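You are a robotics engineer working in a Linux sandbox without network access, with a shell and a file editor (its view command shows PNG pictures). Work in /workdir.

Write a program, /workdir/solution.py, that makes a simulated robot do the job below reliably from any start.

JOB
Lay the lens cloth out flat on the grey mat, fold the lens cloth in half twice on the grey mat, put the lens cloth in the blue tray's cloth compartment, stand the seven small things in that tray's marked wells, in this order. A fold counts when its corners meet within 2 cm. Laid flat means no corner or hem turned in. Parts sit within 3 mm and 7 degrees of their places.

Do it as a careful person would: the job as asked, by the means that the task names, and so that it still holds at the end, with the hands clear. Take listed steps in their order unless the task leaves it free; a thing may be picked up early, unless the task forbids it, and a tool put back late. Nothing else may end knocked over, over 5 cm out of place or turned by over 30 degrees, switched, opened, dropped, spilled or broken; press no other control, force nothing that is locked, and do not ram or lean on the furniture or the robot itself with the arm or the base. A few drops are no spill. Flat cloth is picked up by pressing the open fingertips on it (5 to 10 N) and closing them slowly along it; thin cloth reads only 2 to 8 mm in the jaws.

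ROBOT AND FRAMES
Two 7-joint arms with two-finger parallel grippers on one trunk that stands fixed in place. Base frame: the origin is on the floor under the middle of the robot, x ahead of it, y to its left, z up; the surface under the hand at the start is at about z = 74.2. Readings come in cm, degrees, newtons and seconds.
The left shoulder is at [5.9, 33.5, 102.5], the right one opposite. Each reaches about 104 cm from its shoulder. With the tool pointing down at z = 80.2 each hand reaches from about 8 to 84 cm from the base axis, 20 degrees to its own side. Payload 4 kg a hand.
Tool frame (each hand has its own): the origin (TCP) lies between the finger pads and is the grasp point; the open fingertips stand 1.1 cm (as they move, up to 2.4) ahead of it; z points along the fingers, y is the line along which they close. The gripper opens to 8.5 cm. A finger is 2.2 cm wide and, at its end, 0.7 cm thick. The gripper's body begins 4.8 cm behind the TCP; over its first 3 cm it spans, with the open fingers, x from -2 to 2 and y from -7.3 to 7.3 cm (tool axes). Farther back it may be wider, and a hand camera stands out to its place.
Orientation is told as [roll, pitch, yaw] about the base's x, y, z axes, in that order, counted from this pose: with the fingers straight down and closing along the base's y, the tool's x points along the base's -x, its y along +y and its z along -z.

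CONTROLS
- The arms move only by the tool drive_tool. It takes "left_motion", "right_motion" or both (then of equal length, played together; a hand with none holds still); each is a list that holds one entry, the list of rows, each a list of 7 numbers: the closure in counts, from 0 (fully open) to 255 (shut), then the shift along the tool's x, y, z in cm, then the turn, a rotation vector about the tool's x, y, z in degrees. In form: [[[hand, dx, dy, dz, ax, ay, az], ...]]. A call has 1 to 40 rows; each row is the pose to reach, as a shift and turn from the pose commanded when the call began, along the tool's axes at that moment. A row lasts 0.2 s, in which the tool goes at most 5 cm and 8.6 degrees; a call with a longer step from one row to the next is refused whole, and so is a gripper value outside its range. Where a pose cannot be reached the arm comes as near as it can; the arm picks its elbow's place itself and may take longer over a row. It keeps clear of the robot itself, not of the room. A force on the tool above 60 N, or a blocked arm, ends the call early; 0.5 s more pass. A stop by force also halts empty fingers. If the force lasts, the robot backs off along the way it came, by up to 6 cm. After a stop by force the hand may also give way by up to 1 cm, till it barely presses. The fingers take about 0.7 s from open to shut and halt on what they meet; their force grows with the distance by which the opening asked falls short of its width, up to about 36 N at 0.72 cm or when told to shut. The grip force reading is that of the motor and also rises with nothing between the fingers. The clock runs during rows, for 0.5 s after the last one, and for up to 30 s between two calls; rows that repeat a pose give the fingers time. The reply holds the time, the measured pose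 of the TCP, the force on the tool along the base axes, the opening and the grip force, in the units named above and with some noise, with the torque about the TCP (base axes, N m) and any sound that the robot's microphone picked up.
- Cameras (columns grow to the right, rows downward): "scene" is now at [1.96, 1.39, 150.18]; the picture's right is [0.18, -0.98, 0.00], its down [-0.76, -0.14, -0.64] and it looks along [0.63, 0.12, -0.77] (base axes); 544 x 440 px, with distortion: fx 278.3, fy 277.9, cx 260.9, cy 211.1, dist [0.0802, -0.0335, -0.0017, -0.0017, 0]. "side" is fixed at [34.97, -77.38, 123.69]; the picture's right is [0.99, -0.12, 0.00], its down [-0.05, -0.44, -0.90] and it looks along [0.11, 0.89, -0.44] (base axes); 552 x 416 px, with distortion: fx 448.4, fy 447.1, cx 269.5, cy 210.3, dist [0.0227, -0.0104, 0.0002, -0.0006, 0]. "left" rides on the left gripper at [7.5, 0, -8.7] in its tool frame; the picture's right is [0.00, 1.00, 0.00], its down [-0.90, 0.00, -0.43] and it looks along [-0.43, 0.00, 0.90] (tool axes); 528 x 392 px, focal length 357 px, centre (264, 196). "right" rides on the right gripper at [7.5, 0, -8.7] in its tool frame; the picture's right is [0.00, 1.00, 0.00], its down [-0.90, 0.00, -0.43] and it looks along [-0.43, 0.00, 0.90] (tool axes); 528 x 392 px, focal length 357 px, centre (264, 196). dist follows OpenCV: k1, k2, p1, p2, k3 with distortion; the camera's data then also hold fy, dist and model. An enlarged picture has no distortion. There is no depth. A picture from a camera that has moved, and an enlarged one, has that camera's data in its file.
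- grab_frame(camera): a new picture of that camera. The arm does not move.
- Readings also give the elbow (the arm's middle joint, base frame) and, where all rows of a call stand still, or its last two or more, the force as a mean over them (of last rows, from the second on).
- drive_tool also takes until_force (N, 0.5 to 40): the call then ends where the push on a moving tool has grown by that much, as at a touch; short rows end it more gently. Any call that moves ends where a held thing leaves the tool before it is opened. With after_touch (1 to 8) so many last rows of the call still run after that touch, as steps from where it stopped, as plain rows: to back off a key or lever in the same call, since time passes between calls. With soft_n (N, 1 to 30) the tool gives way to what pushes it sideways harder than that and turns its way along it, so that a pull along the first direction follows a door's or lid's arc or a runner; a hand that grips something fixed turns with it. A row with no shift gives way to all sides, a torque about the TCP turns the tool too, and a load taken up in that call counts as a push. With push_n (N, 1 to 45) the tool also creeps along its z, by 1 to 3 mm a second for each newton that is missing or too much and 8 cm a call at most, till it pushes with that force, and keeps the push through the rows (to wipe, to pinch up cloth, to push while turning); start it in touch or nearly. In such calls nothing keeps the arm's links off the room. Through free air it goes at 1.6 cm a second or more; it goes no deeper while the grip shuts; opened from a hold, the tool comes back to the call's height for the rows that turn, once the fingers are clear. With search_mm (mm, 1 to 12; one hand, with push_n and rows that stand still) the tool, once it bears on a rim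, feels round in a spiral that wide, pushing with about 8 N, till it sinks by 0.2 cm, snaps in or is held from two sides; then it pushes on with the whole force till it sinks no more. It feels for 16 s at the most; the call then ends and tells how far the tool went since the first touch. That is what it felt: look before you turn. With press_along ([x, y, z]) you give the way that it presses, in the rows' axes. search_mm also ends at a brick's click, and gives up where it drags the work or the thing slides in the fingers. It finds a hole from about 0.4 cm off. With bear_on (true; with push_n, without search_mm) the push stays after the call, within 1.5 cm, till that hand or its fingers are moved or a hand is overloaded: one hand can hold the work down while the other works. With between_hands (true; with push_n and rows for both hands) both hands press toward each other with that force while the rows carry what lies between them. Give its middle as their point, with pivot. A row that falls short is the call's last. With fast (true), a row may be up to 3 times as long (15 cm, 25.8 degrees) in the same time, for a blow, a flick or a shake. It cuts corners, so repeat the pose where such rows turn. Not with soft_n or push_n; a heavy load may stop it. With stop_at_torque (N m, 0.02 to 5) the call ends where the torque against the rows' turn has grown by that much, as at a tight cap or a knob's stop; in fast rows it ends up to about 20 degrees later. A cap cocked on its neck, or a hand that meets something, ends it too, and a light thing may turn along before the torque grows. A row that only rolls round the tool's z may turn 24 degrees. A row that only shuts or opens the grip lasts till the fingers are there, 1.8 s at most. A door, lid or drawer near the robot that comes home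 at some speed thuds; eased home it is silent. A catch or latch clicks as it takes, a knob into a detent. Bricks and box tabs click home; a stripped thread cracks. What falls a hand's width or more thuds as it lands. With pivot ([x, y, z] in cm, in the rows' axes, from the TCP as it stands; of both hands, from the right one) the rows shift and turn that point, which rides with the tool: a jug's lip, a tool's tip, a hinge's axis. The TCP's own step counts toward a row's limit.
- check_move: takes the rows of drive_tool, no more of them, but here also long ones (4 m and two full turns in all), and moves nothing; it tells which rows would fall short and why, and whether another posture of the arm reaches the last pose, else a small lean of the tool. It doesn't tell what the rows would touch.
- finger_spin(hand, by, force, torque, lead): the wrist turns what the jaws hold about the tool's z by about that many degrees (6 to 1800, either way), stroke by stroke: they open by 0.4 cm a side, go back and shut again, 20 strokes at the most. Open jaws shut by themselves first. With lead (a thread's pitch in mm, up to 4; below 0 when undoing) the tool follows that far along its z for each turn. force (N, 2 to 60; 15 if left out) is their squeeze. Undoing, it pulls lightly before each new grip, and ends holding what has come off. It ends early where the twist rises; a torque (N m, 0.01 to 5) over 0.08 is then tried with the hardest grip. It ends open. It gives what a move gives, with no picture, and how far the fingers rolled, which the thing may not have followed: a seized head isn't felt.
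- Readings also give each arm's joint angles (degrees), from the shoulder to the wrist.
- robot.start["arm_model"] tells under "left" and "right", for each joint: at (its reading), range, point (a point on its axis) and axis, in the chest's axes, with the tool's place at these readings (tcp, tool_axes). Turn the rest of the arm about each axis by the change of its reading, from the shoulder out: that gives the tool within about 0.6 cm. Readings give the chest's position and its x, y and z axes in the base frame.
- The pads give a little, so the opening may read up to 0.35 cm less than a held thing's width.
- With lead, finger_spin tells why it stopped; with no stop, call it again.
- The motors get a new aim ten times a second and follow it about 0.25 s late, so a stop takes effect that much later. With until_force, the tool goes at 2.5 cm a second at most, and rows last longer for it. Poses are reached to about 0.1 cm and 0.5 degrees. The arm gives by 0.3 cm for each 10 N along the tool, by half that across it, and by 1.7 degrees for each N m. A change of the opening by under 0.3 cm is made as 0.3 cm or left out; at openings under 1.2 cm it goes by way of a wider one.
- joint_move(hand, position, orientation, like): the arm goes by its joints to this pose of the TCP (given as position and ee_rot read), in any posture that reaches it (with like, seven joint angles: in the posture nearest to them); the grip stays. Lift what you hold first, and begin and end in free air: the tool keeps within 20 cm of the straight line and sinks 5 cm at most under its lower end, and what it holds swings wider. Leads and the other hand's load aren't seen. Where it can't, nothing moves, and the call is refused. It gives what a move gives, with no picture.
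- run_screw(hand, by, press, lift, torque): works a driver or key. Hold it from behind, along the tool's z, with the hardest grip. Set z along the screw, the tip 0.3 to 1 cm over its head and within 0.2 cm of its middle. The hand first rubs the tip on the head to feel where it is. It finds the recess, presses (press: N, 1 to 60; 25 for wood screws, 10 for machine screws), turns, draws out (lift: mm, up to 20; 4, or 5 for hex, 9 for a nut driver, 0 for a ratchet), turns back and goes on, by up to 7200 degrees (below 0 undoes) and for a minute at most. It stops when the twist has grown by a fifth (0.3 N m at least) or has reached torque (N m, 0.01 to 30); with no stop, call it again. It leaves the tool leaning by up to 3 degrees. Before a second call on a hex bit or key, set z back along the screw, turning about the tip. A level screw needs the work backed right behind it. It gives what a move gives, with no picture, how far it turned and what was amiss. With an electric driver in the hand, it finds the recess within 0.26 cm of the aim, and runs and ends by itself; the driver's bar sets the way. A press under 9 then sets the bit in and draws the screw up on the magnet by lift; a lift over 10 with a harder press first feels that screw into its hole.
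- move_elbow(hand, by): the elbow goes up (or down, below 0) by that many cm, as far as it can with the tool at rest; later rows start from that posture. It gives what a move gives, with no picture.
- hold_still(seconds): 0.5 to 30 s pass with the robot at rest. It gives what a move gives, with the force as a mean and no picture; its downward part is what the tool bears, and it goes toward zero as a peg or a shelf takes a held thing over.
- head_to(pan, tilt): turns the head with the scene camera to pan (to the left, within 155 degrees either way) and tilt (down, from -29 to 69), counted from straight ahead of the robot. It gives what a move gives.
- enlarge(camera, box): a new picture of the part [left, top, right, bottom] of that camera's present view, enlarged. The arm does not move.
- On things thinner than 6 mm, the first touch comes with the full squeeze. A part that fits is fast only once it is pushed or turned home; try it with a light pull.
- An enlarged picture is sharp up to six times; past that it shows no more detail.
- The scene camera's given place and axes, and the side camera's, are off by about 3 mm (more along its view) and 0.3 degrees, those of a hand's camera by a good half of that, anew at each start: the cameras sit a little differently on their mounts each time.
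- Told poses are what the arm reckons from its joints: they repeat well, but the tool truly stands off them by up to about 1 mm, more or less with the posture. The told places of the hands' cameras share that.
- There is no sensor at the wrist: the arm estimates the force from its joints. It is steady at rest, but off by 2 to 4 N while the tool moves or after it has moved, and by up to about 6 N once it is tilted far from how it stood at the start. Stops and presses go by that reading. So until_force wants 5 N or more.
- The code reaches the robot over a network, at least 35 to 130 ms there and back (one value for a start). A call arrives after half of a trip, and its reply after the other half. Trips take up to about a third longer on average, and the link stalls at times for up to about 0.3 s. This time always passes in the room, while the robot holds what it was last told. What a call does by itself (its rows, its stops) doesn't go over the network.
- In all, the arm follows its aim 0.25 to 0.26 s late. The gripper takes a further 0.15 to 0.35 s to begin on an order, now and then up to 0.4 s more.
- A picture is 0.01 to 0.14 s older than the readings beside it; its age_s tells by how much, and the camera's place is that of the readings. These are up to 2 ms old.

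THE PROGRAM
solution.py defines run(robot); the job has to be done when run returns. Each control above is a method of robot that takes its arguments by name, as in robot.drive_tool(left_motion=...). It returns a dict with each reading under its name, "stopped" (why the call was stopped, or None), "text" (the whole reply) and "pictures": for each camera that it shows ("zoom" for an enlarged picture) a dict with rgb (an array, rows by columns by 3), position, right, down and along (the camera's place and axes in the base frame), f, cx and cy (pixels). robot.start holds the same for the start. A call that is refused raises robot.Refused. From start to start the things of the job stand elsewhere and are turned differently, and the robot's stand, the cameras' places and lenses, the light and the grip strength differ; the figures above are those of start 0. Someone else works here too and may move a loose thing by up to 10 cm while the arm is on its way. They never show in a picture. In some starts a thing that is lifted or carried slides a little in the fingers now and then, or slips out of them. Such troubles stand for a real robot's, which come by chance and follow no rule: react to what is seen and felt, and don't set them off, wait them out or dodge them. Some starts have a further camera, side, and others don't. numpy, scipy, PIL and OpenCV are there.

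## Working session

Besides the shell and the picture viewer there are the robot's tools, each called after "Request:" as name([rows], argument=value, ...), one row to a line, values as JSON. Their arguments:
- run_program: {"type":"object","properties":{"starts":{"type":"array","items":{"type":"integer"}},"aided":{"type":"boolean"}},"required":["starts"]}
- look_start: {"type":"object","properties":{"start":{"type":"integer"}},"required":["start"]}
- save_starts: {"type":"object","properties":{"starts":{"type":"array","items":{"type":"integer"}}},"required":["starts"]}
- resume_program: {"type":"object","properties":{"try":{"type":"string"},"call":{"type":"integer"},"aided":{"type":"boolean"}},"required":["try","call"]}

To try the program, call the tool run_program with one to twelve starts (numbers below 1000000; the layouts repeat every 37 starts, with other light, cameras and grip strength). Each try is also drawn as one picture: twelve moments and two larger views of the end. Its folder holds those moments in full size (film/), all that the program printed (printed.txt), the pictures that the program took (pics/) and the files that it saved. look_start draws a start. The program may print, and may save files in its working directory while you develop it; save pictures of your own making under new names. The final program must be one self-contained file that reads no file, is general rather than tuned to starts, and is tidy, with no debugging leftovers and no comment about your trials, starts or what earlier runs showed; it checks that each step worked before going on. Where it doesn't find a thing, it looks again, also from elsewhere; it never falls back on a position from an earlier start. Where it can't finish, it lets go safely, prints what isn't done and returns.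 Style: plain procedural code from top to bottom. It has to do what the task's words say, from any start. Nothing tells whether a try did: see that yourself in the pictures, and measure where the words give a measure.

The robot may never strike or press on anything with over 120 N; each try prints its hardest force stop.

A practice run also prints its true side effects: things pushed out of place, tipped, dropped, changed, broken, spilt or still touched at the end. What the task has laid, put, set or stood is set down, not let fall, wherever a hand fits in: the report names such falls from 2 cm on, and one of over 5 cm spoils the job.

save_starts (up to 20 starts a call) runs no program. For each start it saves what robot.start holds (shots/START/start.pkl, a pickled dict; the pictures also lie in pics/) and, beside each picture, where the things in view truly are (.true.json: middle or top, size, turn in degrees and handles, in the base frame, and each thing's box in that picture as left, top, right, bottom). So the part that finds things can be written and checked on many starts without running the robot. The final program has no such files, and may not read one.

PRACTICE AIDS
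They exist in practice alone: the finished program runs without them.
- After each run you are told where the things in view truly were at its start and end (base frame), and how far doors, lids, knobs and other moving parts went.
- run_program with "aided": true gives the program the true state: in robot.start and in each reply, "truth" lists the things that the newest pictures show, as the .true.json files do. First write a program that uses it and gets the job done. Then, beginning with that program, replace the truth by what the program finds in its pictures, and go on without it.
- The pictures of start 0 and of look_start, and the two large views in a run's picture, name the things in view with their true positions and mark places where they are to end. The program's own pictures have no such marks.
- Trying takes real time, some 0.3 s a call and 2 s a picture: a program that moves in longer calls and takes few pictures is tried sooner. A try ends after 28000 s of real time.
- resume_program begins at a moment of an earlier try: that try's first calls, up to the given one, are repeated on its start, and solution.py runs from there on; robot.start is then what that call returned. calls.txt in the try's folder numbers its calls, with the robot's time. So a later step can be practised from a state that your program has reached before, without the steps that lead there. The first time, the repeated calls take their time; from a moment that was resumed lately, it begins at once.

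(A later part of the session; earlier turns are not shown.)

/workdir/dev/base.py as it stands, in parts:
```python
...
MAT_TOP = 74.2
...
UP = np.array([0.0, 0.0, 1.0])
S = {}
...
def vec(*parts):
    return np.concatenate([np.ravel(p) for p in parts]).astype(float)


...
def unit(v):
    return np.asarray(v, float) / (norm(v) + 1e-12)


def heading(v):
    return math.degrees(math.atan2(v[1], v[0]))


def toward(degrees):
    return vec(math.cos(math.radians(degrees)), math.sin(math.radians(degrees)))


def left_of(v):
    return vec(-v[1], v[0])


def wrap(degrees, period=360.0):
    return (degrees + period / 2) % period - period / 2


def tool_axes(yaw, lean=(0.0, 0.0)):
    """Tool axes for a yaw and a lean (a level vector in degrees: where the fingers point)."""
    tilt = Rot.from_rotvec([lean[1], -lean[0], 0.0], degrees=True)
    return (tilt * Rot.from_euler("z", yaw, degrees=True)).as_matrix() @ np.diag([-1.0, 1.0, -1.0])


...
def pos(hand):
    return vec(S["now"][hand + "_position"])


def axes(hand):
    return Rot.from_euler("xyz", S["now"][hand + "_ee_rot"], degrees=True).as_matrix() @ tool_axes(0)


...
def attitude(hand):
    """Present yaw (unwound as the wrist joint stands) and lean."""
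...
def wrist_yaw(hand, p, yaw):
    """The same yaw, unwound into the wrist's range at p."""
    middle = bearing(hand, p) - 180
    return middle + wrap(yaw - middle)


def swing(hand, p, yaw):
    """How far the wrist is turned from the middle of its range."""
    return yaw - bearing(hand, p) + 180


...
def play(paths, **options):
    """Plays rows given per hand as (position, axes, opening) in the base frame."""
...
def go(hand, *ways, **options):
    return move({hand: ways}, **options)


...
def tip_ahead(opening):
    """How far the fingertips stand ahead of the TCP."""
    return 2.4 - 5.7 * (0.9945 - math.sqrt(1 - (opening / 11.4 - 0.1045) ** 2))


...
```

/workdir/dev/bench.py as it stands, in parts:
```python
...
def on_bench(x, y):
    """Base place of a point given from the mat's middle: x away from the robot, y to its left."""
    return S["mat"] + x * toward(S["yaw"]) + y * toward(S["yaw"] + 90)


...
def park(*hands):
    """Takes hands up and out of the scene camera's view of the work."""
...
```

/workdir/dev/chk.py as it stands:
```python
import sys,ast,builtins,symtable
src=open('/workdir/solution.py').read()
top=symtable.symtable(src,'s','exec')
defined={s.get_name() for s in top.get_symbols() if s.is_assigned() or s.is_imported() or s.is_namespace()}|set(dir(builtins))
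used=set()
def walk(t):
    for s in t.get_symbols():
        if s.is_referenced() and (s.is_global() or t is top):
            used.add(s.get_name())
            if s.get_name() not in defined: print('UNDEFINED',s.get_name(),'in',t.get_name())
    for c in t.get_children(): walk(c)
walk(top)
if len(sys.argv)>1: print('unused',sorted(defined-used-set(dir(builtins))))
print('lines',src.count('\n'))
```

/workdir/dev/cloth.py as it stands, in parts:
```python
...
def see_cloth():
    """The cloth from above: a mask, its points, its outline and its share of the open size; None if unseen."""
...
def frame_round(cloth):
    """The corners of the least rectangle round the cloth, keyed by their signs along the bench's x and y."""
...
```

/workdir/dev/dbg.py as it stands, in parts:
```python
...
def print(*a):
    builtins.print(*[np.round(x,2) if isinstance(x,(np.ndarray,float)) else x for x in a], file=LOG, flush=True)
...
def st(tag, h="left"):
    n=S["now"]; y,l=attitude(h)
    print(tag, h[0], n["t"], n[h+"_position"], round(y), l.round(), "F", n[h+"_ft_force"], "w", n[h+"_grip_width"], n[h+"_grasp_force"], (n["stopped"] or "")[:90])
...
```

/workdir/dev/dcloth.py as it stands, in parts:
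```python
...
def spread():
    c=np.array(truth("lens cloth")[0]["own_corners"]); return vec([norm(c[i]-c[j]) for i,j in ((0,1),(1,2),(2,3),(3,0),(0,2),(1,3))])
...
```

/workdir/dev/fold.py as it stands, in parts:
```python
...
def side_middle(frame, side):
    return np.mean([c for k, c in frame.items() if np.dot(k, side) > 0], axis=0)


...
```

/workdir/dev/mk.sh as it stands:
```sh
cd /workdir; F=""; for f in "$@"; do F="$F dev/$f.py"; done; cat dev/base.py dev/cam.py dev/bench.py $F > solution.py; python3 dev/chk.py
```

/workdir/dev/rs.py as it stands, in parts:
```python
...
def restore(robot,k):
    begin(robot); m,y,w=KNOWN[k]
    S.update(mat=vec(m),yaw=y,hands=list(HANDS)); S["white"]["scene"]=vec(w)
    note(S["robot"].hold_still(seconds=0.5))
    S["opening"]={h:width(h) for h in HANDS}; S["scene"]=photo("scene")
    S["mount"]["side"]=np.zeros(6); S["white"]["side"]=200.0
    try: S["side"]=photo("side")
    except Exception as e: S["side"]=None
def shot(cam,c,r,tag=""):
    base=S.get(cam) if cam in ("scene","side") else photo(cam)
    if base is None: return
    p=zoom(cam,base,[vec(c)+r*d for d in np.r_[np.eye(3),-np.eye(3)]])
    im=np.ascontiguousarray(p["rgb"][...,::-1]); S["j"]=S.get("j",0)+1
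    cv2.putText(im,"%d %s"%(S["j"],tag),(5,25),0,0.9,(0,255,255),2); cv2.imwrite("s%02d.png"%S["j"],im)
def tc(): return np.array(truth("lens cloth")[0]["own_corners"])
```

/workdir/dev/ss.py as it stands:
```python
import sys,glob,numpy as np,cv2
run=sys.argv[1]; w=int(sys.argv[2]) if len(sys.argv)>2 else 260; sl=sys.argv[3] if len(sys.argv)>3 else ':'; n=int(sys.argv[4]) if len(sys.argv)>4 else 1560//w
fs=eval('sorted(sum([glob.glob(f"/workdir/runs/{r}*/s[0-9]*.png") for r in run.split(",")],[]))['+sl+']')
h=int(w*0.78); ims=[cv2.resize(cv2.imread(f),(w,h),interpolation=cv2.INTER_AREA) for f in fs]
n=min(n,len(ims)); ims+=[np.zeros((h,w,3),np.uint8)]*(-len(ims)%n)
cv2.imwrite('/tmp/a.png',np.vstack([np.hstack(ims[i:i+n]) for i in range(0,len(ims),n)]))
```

View /tmp/a.png

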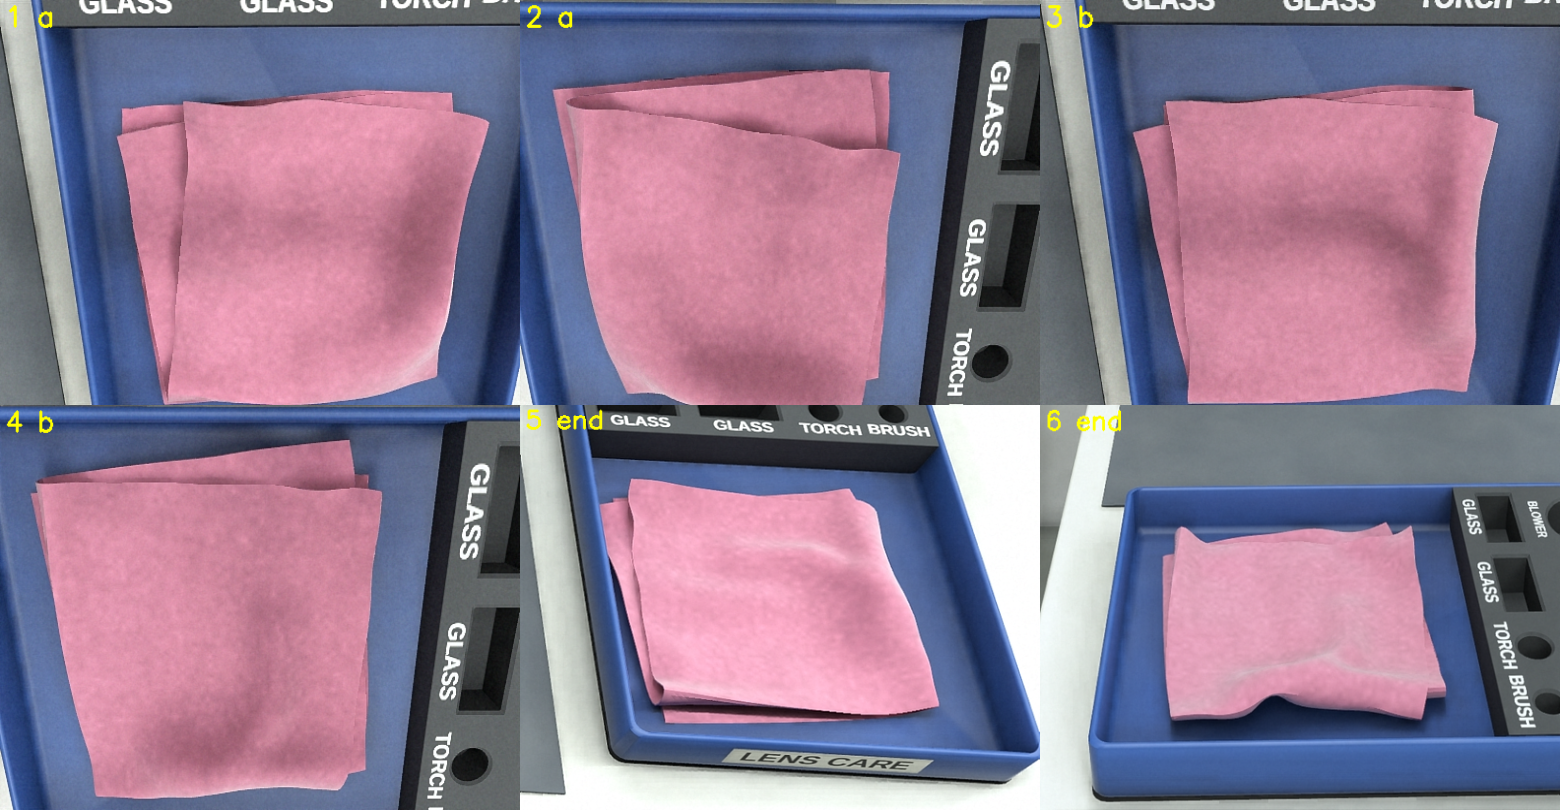

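```bash
cd /workdir; cat dev/e24.py dev/e25.py; for r in 032 033 034; do echo == $r; tail -n 12 runs/${r}_start3/log.txt | cut -c1-220; done; python3 dev/ss.py 033_start3,034_start3 390 0:12 4
```

```text
def tips(h,tag): shot(h,pos(h)+1.0*axes(h)[:,2],4.5,tag)
def run(robot):
    restore(robot,3); c=see_cloth()
    h="right"; fr=frame_round(c); edge=side_middle(fr,(0,-1)); inward=unit(side_middle(fr,(0,1))-edge)
    near=c["outline"][abs((c["outline"]-edge)@left_of(inward))<1.2]; edge=edge+((near-edge)@inward).min()*inward
    op=7.0; out=0.6
    xy=edge+(op/2-out)*inward; lean=3.5*inward
    yaw=min((wrist_yaw(h,vec(xy,77),heading(inward)+s) for s in (90,-90)),key=lambda y:abs(swing(h,vec(xy,77),y)))
    go(h,dict(p=vec(xy,90),yaw=yaw,lean=lean,opening=op),dict(p=vec(xy,77.3)))
    go(h,dict(p=pos(h)-2*UP,step=0.4),until_force=5); st("touch",h); tips(h,"touch")
    p=pos(h)-0.1*UP
    go(h,dict(p=p),dict(p=p+vec(1.8*inward,0),step=0.5),rest=1); st("slide",h); tips(h,"slide 1.8"); print(tc().tolist())
    go(h,dict(p=p+vec(3.6*inward,0),step=0.5),rest=1); st("slide",h); tips(h,"slide 3.6"); shot("side",vec(edge,76),9,"rolled"); print(tc().tolist())
    p=pos(h); base=p[:2]-op/2*inward; R=tool_axes(yaw)
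    play({h:[(vec(base+g/2*inward,MAT_TOP+0.9+tip_ahead(g)),R,g) for g in list(np.linspace(op,1.5,9))]+[(vec(base+0.7*inward,MAT_TOP+0.9+2.4),R,0)]*5}); st("shut",h); tips(h,"shut"); print(tc().tolist())
    go(h,dict(p=pos(h)+vec(1*inward,6),step=1.5),dict(p=pos(h)+vec(2*inward,14),step=1.5),rest=2); shot("side",pos(h)-6*UP,11,"hang"); shot("scene",pos(h)-6*UP,11,"hang"); print(tc().tolist(),spread()); st("hang",h)
    T=on_bench(-6.7,-32); w=-toward(S["yaw"]+90); y=attitude(h)[0]; y-=wrap(y-S["yaw"],180)
    go(h,*[dict(p=vec(T+s*w,z),yaw=y,lean=-a*w,step=2) for s,z,a in ((-20,92,0),(-15,89,10),(-7,85.5,25),(0,82,40),(7.2,78.3,45))])
    shot("scene",vec(T,76),13,"in"); print(tc().tolist(),spread())
    go(h,dict(opening=2.5),rest=3); go(h,dict(p=pos(h)-4*axes(h)[:,2],step=1.5),dict(p=pos(h)+10*UP)); park(h)
    shot("scene",vec(T,76),13,"end"); shot("side",vec(T,76),13,"end"); print(tc().tolist(),spread())
def tips(h,tag): shot(h,pos(h)+1.0*axes(h)[:,2],4.5,tag)
def run(robot):
    restore(robot,3); c=see_cloth()
    h="right"; fr=frame_round(c); edge=side_middle(fr,(0,-1)); inward=unit(side_middle(fr,(0,1))-edge)
    near=c["outline"][abs((c["outline"]-edge)@left_of(inward))<1.2]; edge=edge+((near-edge)@inward).min()*inward
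    op=4.4; out=0.7
    xy=edge+(op/2-out)*inward; lean=5*inward
    yaw=min((wrist_yaw(h,vec(xy,77),heading(inward)+s) for s in (90,-90)),key=lambda y:abs(swing(h,vec(xy,77),y)))
    go(h,dict(p=vec(xy-0.17*inward,90),yaw=yaw,lean=lean,opening=op),dict(p=vec(xy-0.17*inward,77.5)))
    go(h,dict(p=pos(h)-2*UP,step=0.4),until_force=5); st("touch",h); tips(h,"touch")
    p,R=pos(h),axes(h)
    def row(g): return (p+vec((op-g)/2*inward,tip_ahead(g)-tip_ahead(op)-0.05),R,g)
    play({h:[row(g) for g in np.linspace(op,2.4,6)[1:]]+[row(2.4)]}); st("half",h); tips(h,"half"); print(tc().tolist())
    play({h:[row(g) for g in np.linspace(2.4,1.2,4)[1:]]+[row(0.8)[:2]+(0,)]*5}); st("shut",h); tips(h,"shut"); print(tc().tolist())
    go(h,dict(p=pos(h)+vec(1*inward,6),step=1.5),dict(p=pos(h)+vec(2*inward,14),step=1.5),rest=2); shot("side",pos(h)-6*UP,11,"hang"); shot("scene",pos(h)-6*UP,11,"hang"); print(tc().tolist(),spread()); st("hang",h)
    T=on_bench(-6.7,-32); w=-toward(S["yaw"]+90); y=attitude(h)[0]; y-=wrap(y-S["yaw"],180)
    go(h,*[dict(p=vec(T+s*w,z),yaw=y,lean=-a*w,step=2) for s,z,a in ((-20,92,0),(-15,89,10),(-7,85.5,25),(0,82,40),(5.5,78.3,45))])
    shot("scene",vec(T,76),13,"in"); print(tc().tolist(),spread())
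    go(h,dict(opening=2.5),rest=3); go(h,dict(p=pos(h)-4*axes(h)[:,2],step=1.5),dict(p=pos(h)+10*UP)); park(h)
    shot("scene",vec(T,76),13,"end"); shot("side",vec(T,76),13,"end"); print(tc().tolist(),spread())
== 032
up l 264.7 [38.02, -5.76, 91.15] -359 [14.  0.] F [-0.7, -0.8, -1.2] w 0.24 20.9 
up r 264.7 [51.82, -5.63, 92.47] -179 [-12.  -1.] F [-1.3, 0.5, -0.7] w 0.24 6.6 
[[53.1, -7.7, 77.5], [52.8, -7.6, 78.5], [52.3, -3.3, 78.7], [52.2, -5.1, 77.2]]
[[51.9, -3.0, 74.3], [51.9, -4.1, 74.3], [52.1, -3.8, 76.0], [51.3, -2.5, 75.2]]
#23 t=283 rt=315 see 1 share 0.25 size [15.86 16.08] gaps [1.47 1.59 2.12 0.76] 0.26 [[0.4, 2.5], [0.4, 1.5], [0.5, 1.6], [-0.3, 3.0]]
[[51.9, -3.0, 74.3], [51.9, -4.0, 74.3], [52.0, -3.9, 76.0], [51.2, -2.5, 75.2]] [1.   1.71 1.8  1.24 1.93 1.88]
#25 t=283 rt=317 PAD
plough r 292.2 [45.13, -13.46, 76.78] -184 [1. 4.] F [0.6, -4.7, 7.8] w 0.64 12.3 
[[51.8, -2.9, 74.3], [51.9, -4.0, 74.3], [51.8, -3.8, 76.1], [51.0, -2.4, 75.2]] [1.1  1.81 1.85 1.3  2.01 2.04]
[[50.1, -11.6, 76.6], [50.3, -12.2, 78.3], [51.7, -11.2, 82.8], [50.2, -9.6, 76.6]] [1.81 4.82 6.58 2.   6.42 3.11]
hang r 295.8 [45.27, -10.37, 91.39] -184 [0. 4.] F [-2.5, 0.3, -0.7] w 0.44 7.4 
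[[51.3, -28.2, 74.5], [51.5, -29.9, 74.5], [52.5, -31.8, 76.7], [50.6, -27.9, 75.6]] [1.71 3.07 4.48 1.34 4.39 2.45]
== 033
#6 t=286 rt=6 see 1 share 0.25 size [15.84 16.08] gaps [1.52 1.44 2.11 0.76] 0.26 [[0.4, 2.5], [0.4, 1.5], [0.5, 1.6], [-0.3, 3.0]]
touch r 291.6 [44.52, -15.22, 76.04] -184 [0. 3.] F [-0.7, -0.2, 0.5] w 7.04 0.4 stopped in row 5 (right hand): the force on the tool changed by as much as was asked; the 
slide r 294.1 [44.69, -13.6, 76.02] -184 [0. 3.] F [-0.3, -3.5, 2.6] w 7.13 2.4 
[[51.8, -2.9, 74.3], [51.9, -4.0, 74.3], [51.9, -3.9, 76.1], [51.2, -2.4, 75.2]]
slide r 295.9 [44.71, -11.68, 75.98] -184 [0. 3.] F [-1.7, -4.3, 5.1] w 7.15 4.0 
[[51.8, -2.9, 74.3], [51.9, -4.0, 74.3], [51.9, -3.6, 76.2], [51.1, -2.2, 75.2]]
shut r 304.7 [44.53, -14.3, 77.42] -184 [-0.  1.] F [-1.3, 1.2, 3.3] w 0.59 4.8 
[[51.6, -6.8, 74.4], [51.8, -6.5, 74.3], [51.0, -7.8, 75.6], [50.5, -6.5, 75.1]]
[[51.9, -12.1, 81.3], [49.2, -14.8, 75.7], [51.7, -9.3, 84.1], [51.0, -10.4, 81.5]] [ 6.78 10.35  2.91  1.93  3.96  7.5 ]
hang r 308.1 [44.67, -12.23, 91.31] -184 [-0.  0.] F [-0.7, 0.1, 1.0] w 0.4 21.8 
[[52.3, -36.2, 74.5], [49.6, -30.6, 74.6], [51.6, -37.2, 76.2], [51.3, -35.7, 75.2]] [6.22 7.08 1.83 1.32 2.09 5.41]
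[[52.4, -36.1, 74.5], [49.6, -30.6, 74.7], [51.9, -37.4, 76.3], [51.4, -35.7, 75.2]] [6.17 7.35 2.09 1.28 2.28 5.43]
== 034
#6 t=286 rt=7 see 1 share 0.25 size [15.84 16.08] gaps [1.52 1.58 2.11 0.76] 0.26 [[0.4, 2.5], [0.4, 1.5], [0.5, 1.6], [-0.3, 3.0]]
touch r 291.3 [44.42, -16.88, 76.62] -184 [-0.  5.] F [-0.1, -0.4, -0.1] w 4.44 0.1 stopped in row 5 (right hand): the force on the tool changed by as much as was asked; the 
half r 293.3 [44.48, -15.88, 76.76] -184 [-0.  5.] F [-0.4, -2.0, -0.2] w 2.31 0.1 
[[51.8, -2.9, 74.3], [51.9, -4.0, 74.3], [51.9, -3.9, 76.1], [51.1, -2.4, 75.2]]
shut r 295.9 [44.61, -15.11, 76.96] -184 [-0.  5.] F [-1.0, -2.2, 3.9] w 0.33 9.7 
[[51.9, -2.9, 74.3], [51.9, -4.0, 74.3], [51.9, -3.9, 76.1], [51.2, -2.4, 75.2]]
[[49.4, -12.9, 74.3], [47.4, -13.1, 74.3], [51.1, -10.9, 77.2], [48.5, -11.8, 74.3]] [2.01 5.19 4.   1.42 3.91 1.7 ]
hang r 299.3 [44.64, -13.1, 90.79] -184 [-0.  5.] F [-0.4, 0.6, 0.0] w 0.29 9.3 
[[49.7, -27.6, 75.6], [48.6, -27.6, 75.3], [51.8, -30.3, 75.9], [48.7, -27.6, 76.3]] [1.14 4.23 4.13 1.22 3.43 1.  ]
[[49.5, -27.8, 75.5], [48.4, -27.9, 75.3], [51.5, -30.6, 76.2], [48.4, -27.9, 76.2]] [1.12 4.21 4.11 1.31 3.51 0.9 ]
```

View /tmp/a.png

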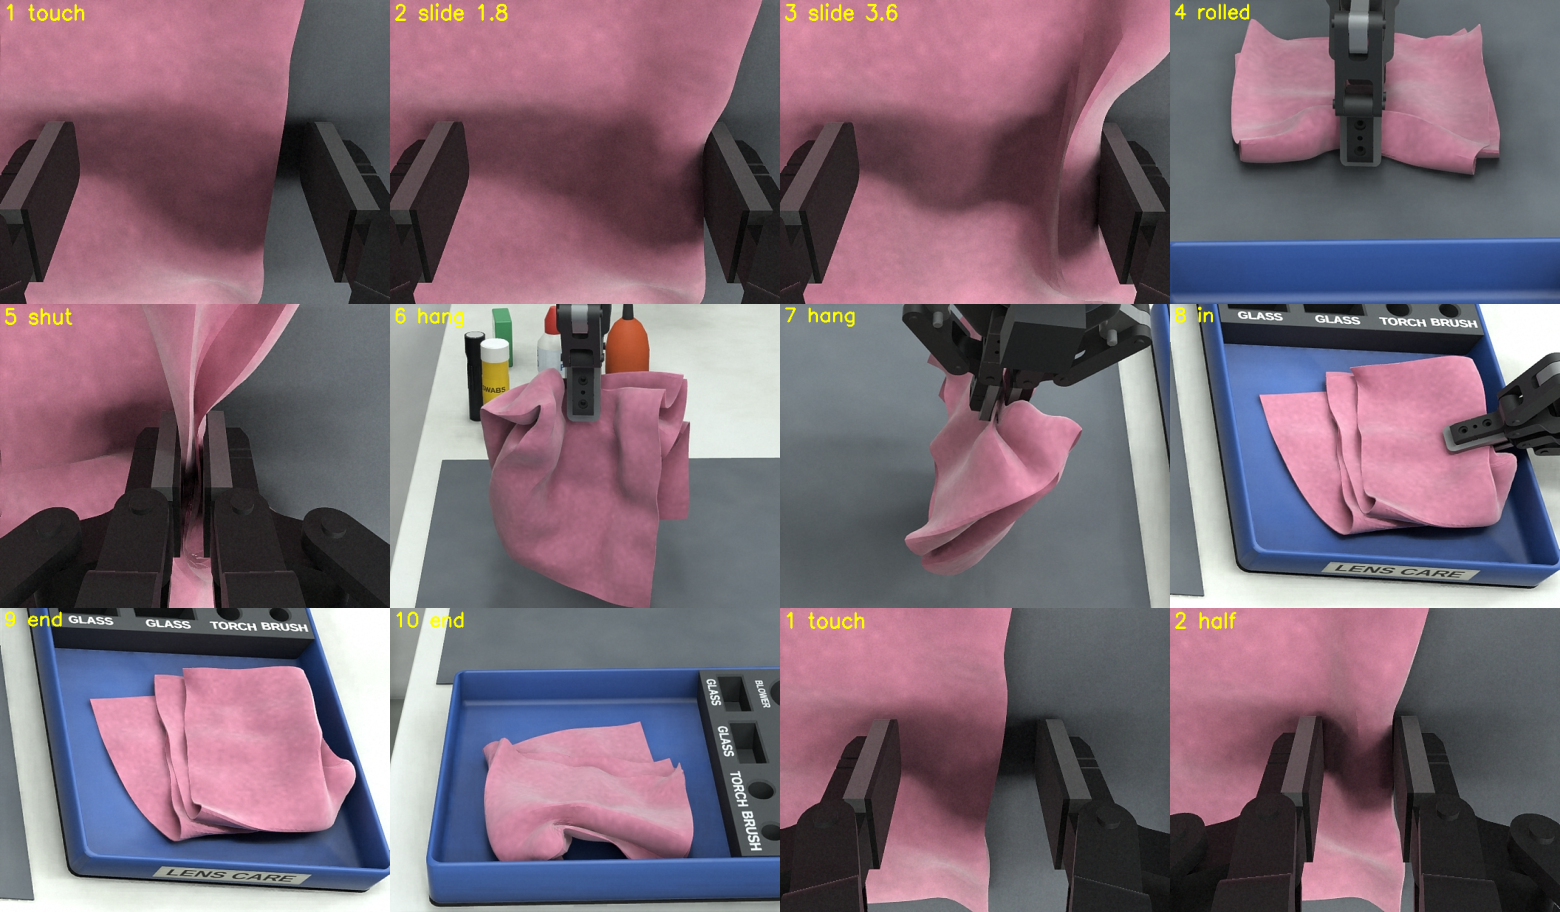

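```bash
cd /workdir; cat > dev/e28.py <<'E'
def tips(h,tag): shot(h,pos(h)+1.0*axes(h)[:,2],4.5,tag)
def plough(h,edge,inward,op=6.8,out=0.7,tilt=4.0):
    xy=edge+(op/2-out)*inward; lean=tilt*inward
    yaw=min((wrist_yaw(h,vec(xy,77),heading(inward)+s) for s in (90,-90)),key=lambda y:abs(swing(h,vec(xy,77),y)))
    go(h,dict(p=vec(pos(h)[:2],max(pos(h)[2],90))),dict(p=vec(xy,90),yaw=yaw,lean=lean,opening=op),dict(p=vec(xy,78)),dict(p=vec(xy,MAT_TOP+0.4+tip_ahead(op)),step=1))
    p,R=pos(h),axes(h)
    play({h:[(p,R,op)]*4+[(p+vec((op-g)/2*inward,0),R,g) for g in np.linspace(op,1.5,11)[1:]]+[(p+vec((op-1.5)/2*inward,0),R,0)]*3},push_n=8); st("plough",h)
def run(robot):
    restore(robot,3); c=see_cloth()
    h="right"; fr=frame_round(c); edge=side_middle(fr,(0,-1)); inward=unit(side_middle(fr,(0,1))-edge)
    X=toward(S["yaw"]); off=4.4
    edge=edge+off*X
    near=c["outline"][abs((c["outline"]-edge)@left_of(inward))<1.2]; edge=edge+((near-edge)@inward).min()*inward
    plough(h,edge,inward); tips(h,"shut"); print(tc().tolist())
    T=on_bench(-6.7,-32); w=-toward(S["yaw"]+90); y=attitude(h)[0]; y-=wrap(y-S["yaw"],180)
    T=T+off*X
    go(h,dict(p=vec(pos(h)[:2]+1*w,82),lean=-20*w,step=1.5),dict(p=vec(T-15*w-3*X,85.5),yaw=y,lean=-30*w,step=1.5)); shot("side",pos(h)-4*UP,13,"up"); shot("scene",pos(h)-4*UP,13,"up"); print(tc().tolist(),spread()); st("up",h)
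    go(h,dict(p=vec(T-7*w-3*X,85),step=1.5)); shot("side",pos(h)-4*UP,13,"over"); shot("scene",pos(h)-4*UP,13,"over"); print(tc().tolist(),spread()); st("over",h)
    go(h,*[dict(p=vec(T+s*w+x*X,z),step=1.5) for s,x,z in ((0,-1.5,81.5),(4.5,0,78.8))])
    shot("scene",vec(T,76),13,"in"); print(tc().tolist(),spread())
    go(h,dict(opening=2.5),rest=3); go(h,dict(p=pos(h)-4*axes(h)[:,2],step=1.5),dict(p=pos(h)+10*UP)); park(h)
    shot("scene",vec(T,76),13,"end"); shot("side",vec(T,76),13,"end"); print(tc().tolist(),spread())
E
sh dev/mk.sh cloth fold dbg dcloth tobs rs e28
```

```text
lines 941
```

Request:
resume_program(try="032_start3", call=125, aided=true)

```text
start 3: the program ran to its end; ended at 310 s after 23 calls; force stops 0; side effects: none; picture: runs/037_start3/film.png
truly, at the start (base frame, cm): lens cloth middle [67.0, 28.2, 75.9], its own corners [[61.4, 36.9, 74.1], [68.5, 30.5, 74.1], [72.9, 15.4, 74.1], [63.7, 25.0, 76.2]], 20% lying open; grey mat top [51.5, -5.5, 74.2], turned -90.0 degrees; blue tray's cloth compartment top [44.8, -37.5, 74.4], turned -90.0 degrees; air blower middle [49.9, 32.1, 79.2], turned -85.0 degrees; lens fluid bottle middle [42.6, 27.9, 78.6], turned -23.0 degrees; swab tube middle [37.2, 18.6, 78.5], turned -102.0 degrees; pen torch middle [35.2, 23.0, 78.1], turned -118.0 degrees; lens brush middle [44.2, 23.0, 78.4], turned -74.0 degrees; cover glass box middle [48.1, 17.1, 76.5], turned -14.0 degrees; cover glass box middle [37.0, 38.6, 76.5], turned 97.0 degrees
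truly, at the end (base frame, cm): lens cloth middle [45.8, -36.5, 75.0], its own corners [[53.8, -30.8, 74.5], [53.4, -31.4, 74.5], [54.1, -33.7, 76.5], [53.4, -30.5, 75.4]], 25% lying open; grey mat top [51.5, -5.5, 74.2], turned -90.0 degrees; blue tray's cloth compartment top [44.8, -37.5, 74.4], turned -90.0 degrees; air blower middle [49.9, 32.1, 79.2], turned -85.0 degrees; lens fluid bottle middle [42.6, 27.9, 78.6], turned -23.0 degrees; swab tube middle [37.2, 18.6, 78.5], turned -102.0 degrees; pen torch middle [35.2, 23.0, 78.1], turned -118.0 degrees; lens brush middle [44.2, 23.0, 78.4], turned -74.0 degrees; cover glass box middle [48.1, 17.1, 76.5], turned -14.0 degrees; cover glass box middle [37.0, 38.6, 76.5], turned 97.0 degrees; lens care tray middle [50.0, -37.5, 75.7], turned -90.0 degrees
```

```bash
cd /workdir; cat runs/037_start3/log.txt; python3 dev/ss.py 037_start3 390 0:12 4
```

```text
#6 t=286 rt=6 see 1 share 0.25 size [15.86 16.1 ] gaps [1.54 1.6  2.12 0.76] 0.26 [[0.4, 2.5], [0.4, 1.5], [0.5, 1.6], [-0.3, 3.0]]
plough r 294.7 [49.19, -13.53, 76.85] -184 [0. 4.] F [-0.2, -5.3, 7.1] w 0.97 17.4 
[[51.8, -2.9, 74.3], [51.9, -4.0, 74.3], [52.3, -4.7, 76.2], [51.3, -2.5, 75.0]]
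[[51.6, -16.6, 74.3], [51.1, -17.6, 74.4], [51.5, -18.5, 76.4], [51.4, -16.1, 74.6]] [1.12 2.23 3.   0.62 2.83 1.54]
up r 297.7 [46.16, -22.31, 85.0] -180 [-0. 30.] F [1.1, 1.4, 0.0] w 0.4 5.4 
[[51.5, -24.1, 74.3], [51.2, -25.0, 74.6], [51.7, -25.6, 76.8], [51.3, -23.6, 74.5]] [0.99 2.33 3.07 0.57 2.92 1.41]
over r 299.7 [46.27, -30.45, 84.98] -180 [-0. 30.] F [2.3, 1.7, -2.0] w 0.4 5.2 
[[53.8, -30.8, 74.5], [53.4, -31.4, 74.5], [54.3, -33.9, 76.0], [53.4, -30.6, 75.3]] [0.72 3.05 3.49 0.92 3.48 1.13]
[[53.8, -30.8, 74.5], [53.4, -31.4, 74.5], [54.1, -33.7, 76.5], [53.4, -30.5, 75.4]] [0.72 3.13 3.46 1.03 3.54 1.27]
```

View /tmp/a.png

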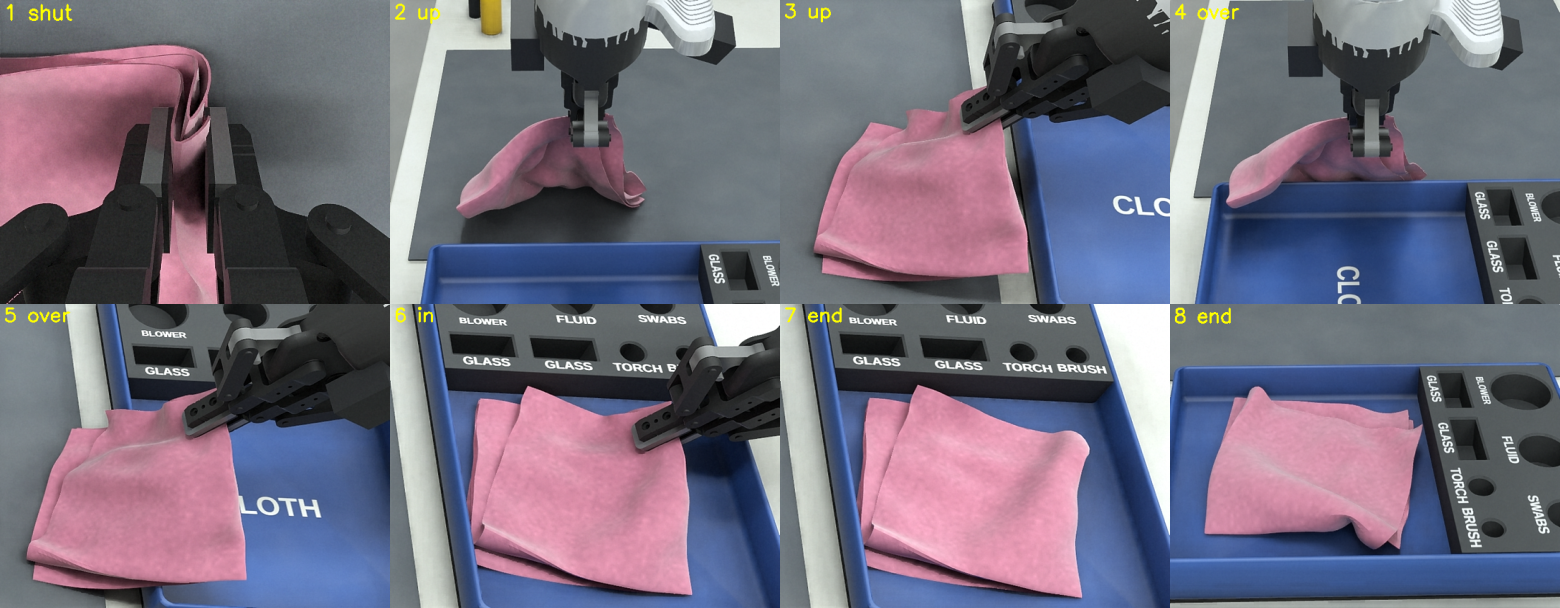

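```bash
cd /workdir; cat > dev/e29.py <<'E'
def tips(h,tag): shot(h,pos(h)+1.0*axes(h)[:,2],4.5,tag)
def run(robot):
    restore(robot,3); c=see_cloth()
    h="right"; fr=frame_round(c); edge=side_middle(fr,(0,-1)); inward=unit(side_middle(fr,(0,1))-edge)
    X=toward(S["yaw"]); off=4.4
    edge=edge+off*X
    near=c["outline"][abs((c["outline"]-edge)@left_of(inward))<1.2]; edge=edge+((near-edge)@inward).min()*inward
    op=4.6; out=0.6; tilt=4; a=math.radians(tilt)
    yaw=min((wrist_yaw(h,vec(edge,77),heading(inward)+s) for s in (90,-90)),key=lambda y:abs(swing(h,vec(edge,77),y)))
    R=tool_axes(yaw,tilt*inward); y=vec(inward*math.cos(a),math.sin(a))
    go(h,dict(p=vec(edge+(op/2-out-0.15)*inward,90),yaw=yaw,lean=tilt*inward,opening=op),dict(p=vec(edge+(op/2-out-0.15)*inward,77.5)))
    go(h,dict(p=pos(h)-2*UP,step=0.4),until_force=5); st("touch",h); tips(h,"touch")
    inner=pos(h)+tip_ahead(op)*R[:,2]+op/2*y
    def row(g,t):
        a=math.radians(t); R=tool_axes(yaw,t*inward); y=vec(inward*math.cos(a),math.sin(a))
        return (inner-g/2*y-tip_ahead(g)*R[:,2],R,g)
    play({h:[row(g,t) for g,t in ((4.2,4),(3.8,3),(3.6,-2),(3.4,-7),(3.2,-12),(3.0,-17),(3.0,-17))]}); st("half",h); tips(h,"half"); print(tc().tolist())
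    play({h:[row(g,t) for g,t in ((2.6,-17),(2.2,-15),(1.8,-12),(1.4,-8),(0.6,-4),(0,-4),(0,-4),(0,-4),(0,-4))]}); st("shut",h); tips(h,"shut"); print(tc().tolist())
    T=on_bench(-6.7,-32); w=-toward(S["yaw"]+90); y=attitude(h)[0]; y-=wrap(y-S["yaw"],180)
    T=T+off*X
    go(h,dict(p=vec(pos(h)[:2]+1*w,83),lean=-10*w,step=1.5),dict(p=vec(T-15*w-3*X,87.5),yaw=y,lean=-15*w,step=1.5)); shot("side",pos(h)-4*UP,13,"up"); shot("scene",pos(h)-4*UP,13,"up"); print(tc().tolist(),spread()); st("up",h)
    go(h,dict(p=vec(T-5*w-3*X,87),step=1.5)); shot("side",pos(h)-4*UP,13,"over"); shot("scene",pos(h)-4*UP,13,"over"); print(tc().tolist(),spread()); st("over",h)
    go(h,*[dict(p=vec(T+s*w+x*X,z),lean=-t*w,step=1.5) for s,x,z,t in ((1,-2,83,20),(5.5,-0.5,78.6,30))])
    shot("scene",vec(T,76),13,"in"); print(tc().tolist(),spread())
    go(h,dict(opening=2.5),rest=3); go(h,dict(p=pos(h)-4*axes(h)[:,2],step=1.5),dict(p=pos(h)+10*UP)); park(h)
    shot("scene",vec(T,76),13,"end"); shot("side",vec(T,76),13,"end"); print(tc().tolist(),spread())
E
sh dev/mk.sh cloth fold dbg dcloth tobs rs e29
```

```text
lines 945
```

Request:
resume_program(try="032_start3", call=125, aided=true)

```text
start 3: the program ran to its end; ended at 312 s after 29 calls; force stops 0; side effects: none; picture: runs/038_start3/film.png
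truly, at the start (base frame, cm): lens cloth middle [67.0, 28.2, 75.9], its own corners [[61.4, 36.9, 74.1], [68.5, 30.5, 74.1], [72.9, 15.4, 74.1], [63.7, 25.0, 76.2]], 20% lying open; grey mat top [51.5, -5.5, 74.2], turned -90.0 degrees; blue tray's cloth compartment top [44.8, -37.5, 74.4], turned -90.0 degrees; air blower middle [49.9, 32.1, 79.2], turned -85.0 degrees; lens fluid bottle middle [42.6, 27.9, 78.6], turned -23.0 degrees; swab tube middle [37.2, 18.6, 78.5], turned -102.0 degrees; pen torch middle [35.2, 23.0, 78.1], turned -118.0 degrees; lens brush middle [44.2, 23.0, 78.4], turned -74.0 degrees; cover glass box middle [48.1, 17.1, 76.5], turned -14.0 degrees; cover glass box middle [37.0, 38.6, 76.5], turned 97.0 degrees
truly, at the end (base frame, cm): lens cloth middle [45.2, -34.3, 75.1], its own corners [[51.6, -27.6, 76.9], [51.6, -27.7, 74.9], [54.5, -34.3, 76.5], [50.7, -27.7, 77.9]], 26% lying open; grey mat top [51.5, -5.5, 74.2], turned -90.0 degrees; blue tray's cloth compartment top [44.8, -37.5, 74.4], turned -90.0 degrees; air blower middle [49.9, 32.1, 79.2], turned -85.0 degrees; lens fluid bottle middle [42.6, 27.9, 78.6], turned -23.0 degrees; swab tube middle [37.2, 18.6, 78.5], turned -102.0 degrees; pen torch middle [35.2, 23.0, 78.1], turned -118.0 degrees; lens brush middle [44.2, 23.0, 78.4], turned -74.0 degrees; cover glass box middle [48.1, 17.1, 76.5], turned -14.0 degrees; cover glass box middle [37.0, 38.6, 76.5], turned 97.0 degrees; lens care tray middle [50.0, -37.5, 75.7], turned -90.0 degrees
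```

```bash
cd /workdir; cat runs/038_start3/log.txt; python3 dev/ss.py 038_start3 390 0:12 4
```

```text
#6 t=286 rt=8 see 1 share 0.25 size [15.86 16.1 ] gaps [1.54 1.6  2.12 0.76] 0.26 [[0.4, 2.5], [0.4, 1.5], [0.5, 1.6], [-0.3, 3.0]]
touch r 291.4 [48.75, -17.06, 76.52] -184 [-0.  4.] F [-0.3, 0.0, 0.1] w 4.64 0.1 stopped in row 5 (right hand): the force on the tool changed by as much as was asked; the 
half r 293.6 [48.95, -15.36, 77.31] -184 [ -1. -17.] F [-0.4, -2.3, 2.3] w 2.97 0.1 
[[51.8, -2.9, 74.3], [51.9, -4.0, 74.3], [51.9, -4.0, 76.2], [51.2, -2.4, 75.2]]
shut r 296.3 [48.88, -14.68, 77.0] -184 [-0. -4.] F [-3.5, -3.6, 5.6] w 0.2 22.0 
[[51.8, -2.9, 74.3], [51.9, -4.0, 74.3], [52.6, -5.4, 76.0], [51.2, -2.4, 75.0]]
[[51.6, -13.3, 74.3], [51.3, -14.8, 74.4], [52.7, -19.9, 78.7], [51.3, -12.3, 74.7]] [1.53 6.82 8.7  1.12 8.01 2.52]
up r 299.3 [46.24, -22.33, 87.32] -180 [-0. 15.] F [1.1, -0.1, -0.4] w 0.2 22.0 
[[51.0, -21.5, 74.3], [51.0, -23.4, 74.4], [52.6, -29.0, 78.3], [50.5, -20.5, 74.7]] [1.9  7.01 9.47 1.19 8.65 2.96]
over r 301.6 [46.31, -32.43, 86.97] -180 [-0. 16.] F [1.3, 1.5, -1.6] w 0.2 21.6 
[[51.6, -27.6, 76.9], [51.6, -27.7, 74.9], [54.5, -34.0, 76.3], [50.7, -27.7, 77.9]] [2.   7.08 7.53 1.35 7.05 3.13]
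[[51.6, -27.6, 76.9], [51.6, -27.7, 74.9], [54.5, -34.3, 76.5], [50.7, -27.7, 77.9]] [2.   7.38 7.74 1.35 7.31 3.13]
```

View /tmp/a.png

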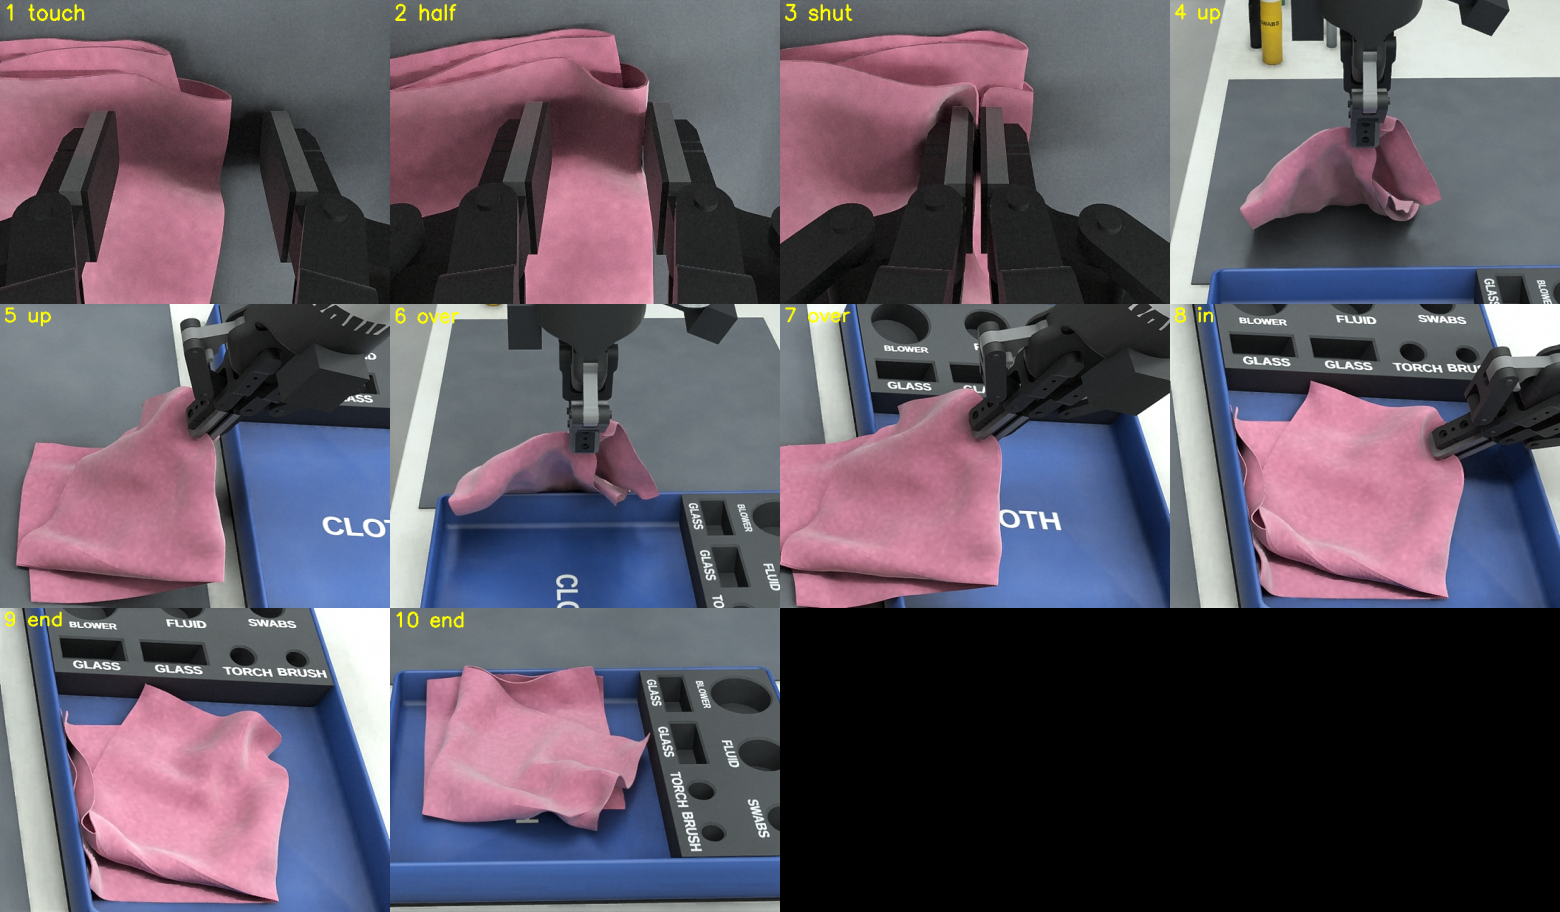

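```bash
cd /workdir; cat > dev/e30.py <<'E'
def tamp(h,start,shift):
    go(h,dict(p=vec(start,84),opening=0,yaw=wrist_yaw(h,vec(start,80),heading(shift)+90)),dict(p=vec(start,77.3)),rest=1)
    go(h,dict(p=pos(h)-2*UP,step=0.4),until_force=5); st("touch",h)
    go(h,dict(p=pos(h)+0.05*UP),dict(p=pos(h)+vec(shift,0.05),step=0.5),rest=2); st("push",h); shot(h,pos(h)-2*UP,5,"pushed"); print(tc().tolist(),spread())
    go(h,dict(p=pos(h)+vec(-0.7*unit(shift),0),step=0.5),dict(p=pos(h)+vec(-0.7*unit(shift),8)),rest=2); shot(h,pos(h)-10*UP,7,"after"); print(tc().tolist(),spread())
def run(robot):
    restore(robot,3); h="right"; print(tc().tolist(),spread())
    go(h,dict(p=vec(50,0,95)))
    tamp(h,vec(50.3,-0.8),vec(0,-2.7))
    tamp(h,vec(50.3,-1.0),vec(0,-3.7))
    tamp(h,vec(53.8,-5.5),vec(-2.2,0))
    park(h); shot("scene",vec(45,-10,76),11,"end"); shot("side",vec(45,-10,76),11,"end")
E
sh dev/mk.sh cloth fold dbg dcloth tobs rs e30
```

```text
lines 931
```

Request:
resume_program(try="032_start3", call=125, aided=true)

```text
start 3: the program ran to its end; ended at 326 s after 31 calls; force stops 0; side effects: none; picture: runs/039_start3/film.png
truly, at the start (base frame, cm): lens cloth middle [67.0, 28.2, 75.9], its own corners [[61.4, 36.9, 74.1], [68.5, 30.5, 74.1], [72.9, 15.4, 74.1], [63.7, 25.0, 76.2]], 20% lying open; grey mat top [51.5, -5.5, 74.2], turned -90.0 degrees; blue tray's cloth compartment top [44.8, -37.5, 74.4], turned -90.0 degrees; air blower middle [49.9, 32.1, 79.2], turned -85.0 degrees; lens fluid bottle middle [42.6, 27.9, 78.6], turned -23.0 degrees; swab tube middle [37.2, 18.6, 78.5], turned -102.0 degrees; pen torch middle [35.2, 23.0, 78.1], turned -118.0 degrees; lens brush middle [44.2, 23.0, 78.4], turned -74.0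 degrees; cover glass box middle [48.1, 17.1, 76.5], turned -14.0 degrees; cover glass box middle [37.0, 38.6, 76.5], turned 97.0 degrees
truly, at the end (base frame, cm): lens cloth middle [44.9, -10.5, 74.6], its own corners [[51.8, -4.6, 75.6], [51.4, -5.1, 74.3], [51.9, -5.4, 77.3], [51.6, -4.3, 76.1]], 26% lying open; grey mat top [51.5, -5.5, 74.2], turned -90.0 degrees; blue tray's cloth compartment top [44.8, -37.5, 74.4], turned -90.0 degrees; air blower middle [49.9, 32.1, 79.2], turned -85.0 degrees; lens fluid bottle middle [42.6, 27.9, 78.6], turned -23.0 degrees; swab tube middle [37.2, 18.6, 78.5], turned -102.0 degrees; pen torch middle [35.2, 23.0, 78.1], turned -118.0 degrees; lens brush middle [44.2, 23.0, 78.4], turned -74.0 degrees; cover glass box middle [48.1, 17.1, 76.5], turned -14.0 degrees; cover glass box middle [37.0, 38.6, 76.5], turned 97.0 degrees; lens care tray middle [50.0, -37.5, 75.7], turned -90.0 degrees
```

```bash
cd /workdir; cat runs/039_start3/log.txt; python3 dev/ss.py 039_start3 390 0:12 4
```

```text
[[51.9, -3.0, 74.3], [51.9, -4.0, 74.3], [52.0, -3.9, 76.0], [51.2, -2.5, 75.2]] [1.   1.71 1.8  1.24 1.93 1.88]
touch r 297.9 [50.34, -0.88, 76.6] 0 [0. 0.] F [-0.7, -1.4, 0.6] w 0.0 15.3 stopped in row 4 (right hand): the force on the tool changed by as much as was asked; the 
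push r 300.3 [50.35, -3.55, 76.61] 0 [0. 0.] F [-0.1, 0.0, 1.0] w 0.0 15.8 
[[51.9, -4.4, 74.5], [51.8, -4.5, 74.4], [51.6, -5.1, 77.2], [51.4, -4.3, 74.5]] [0.17 2.87 2.82 0.51 2.81 0.46]
[[51.8, -3.2, 74.3], [51.9, -4.1, 74.3], [52.2, -4.2, 76.0], [51.4, -2.9, 74.8]] [0.91 1.73 1.94 0.71 2.01 1.39]
touch r 305.3 [50.3, -1.02, 76.6] 0 [0. 0.] F [-0.2, 0.3, 1.9] w 0.0 16.1 stopped in row 4 (right hand): the force on the tool changed by as much as was asked; the 
push r 308.1 [50.35, -4.73, 76.67] 0 [0. 0.] F [-0.5, 0.3, 0.1] w 0.0 14.7 
[[51.9, -5.7, 74.6], [51.7, -5.6, 74.4], [51.8, -6.5, 77.5], [51.6, -5.5, 74.5]] [0.3  3.23 3.17 0.37 3.01 0.17]
[[51.9, -4.8, 75.5], [51.7, -5.5, 74.4], [52.2, -5.8, 77.3], [51.7, -4.6, 76.0]] [1.32 2.96 1.84 0.57 2.08 1.84]
touch r 315.3 [53.85, -5.46, 76.6] -90 [-0.  0.] F [-1.0, -1.5, 2.8] w 0.0 15.6 stopped in row 4 (right hand): the force on the tool changed by as much as was asked; the 
push r 317.5 [51.62, -5.46, 76.62] -90 [-0.  0.] F [0.2, 1.3, -0.7] w 0.0 15.7 
[[50.4, -4.8, 77.0], [50.6, -5.5, 74.5], [50.2, -5.8, 78.0], [50.3, -4.8, 77.3]] [2.6  3.54 1.22 0.32 1.43 2.9 ]
[[51.8, -4.6, 75.6], [51.4, -5.1, 74.3], [51.9, -5.4, 77.3], [51.6, -4.3, 76.1]] [1.45 3.06 1.66 0.62 1.88 1.98]
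```

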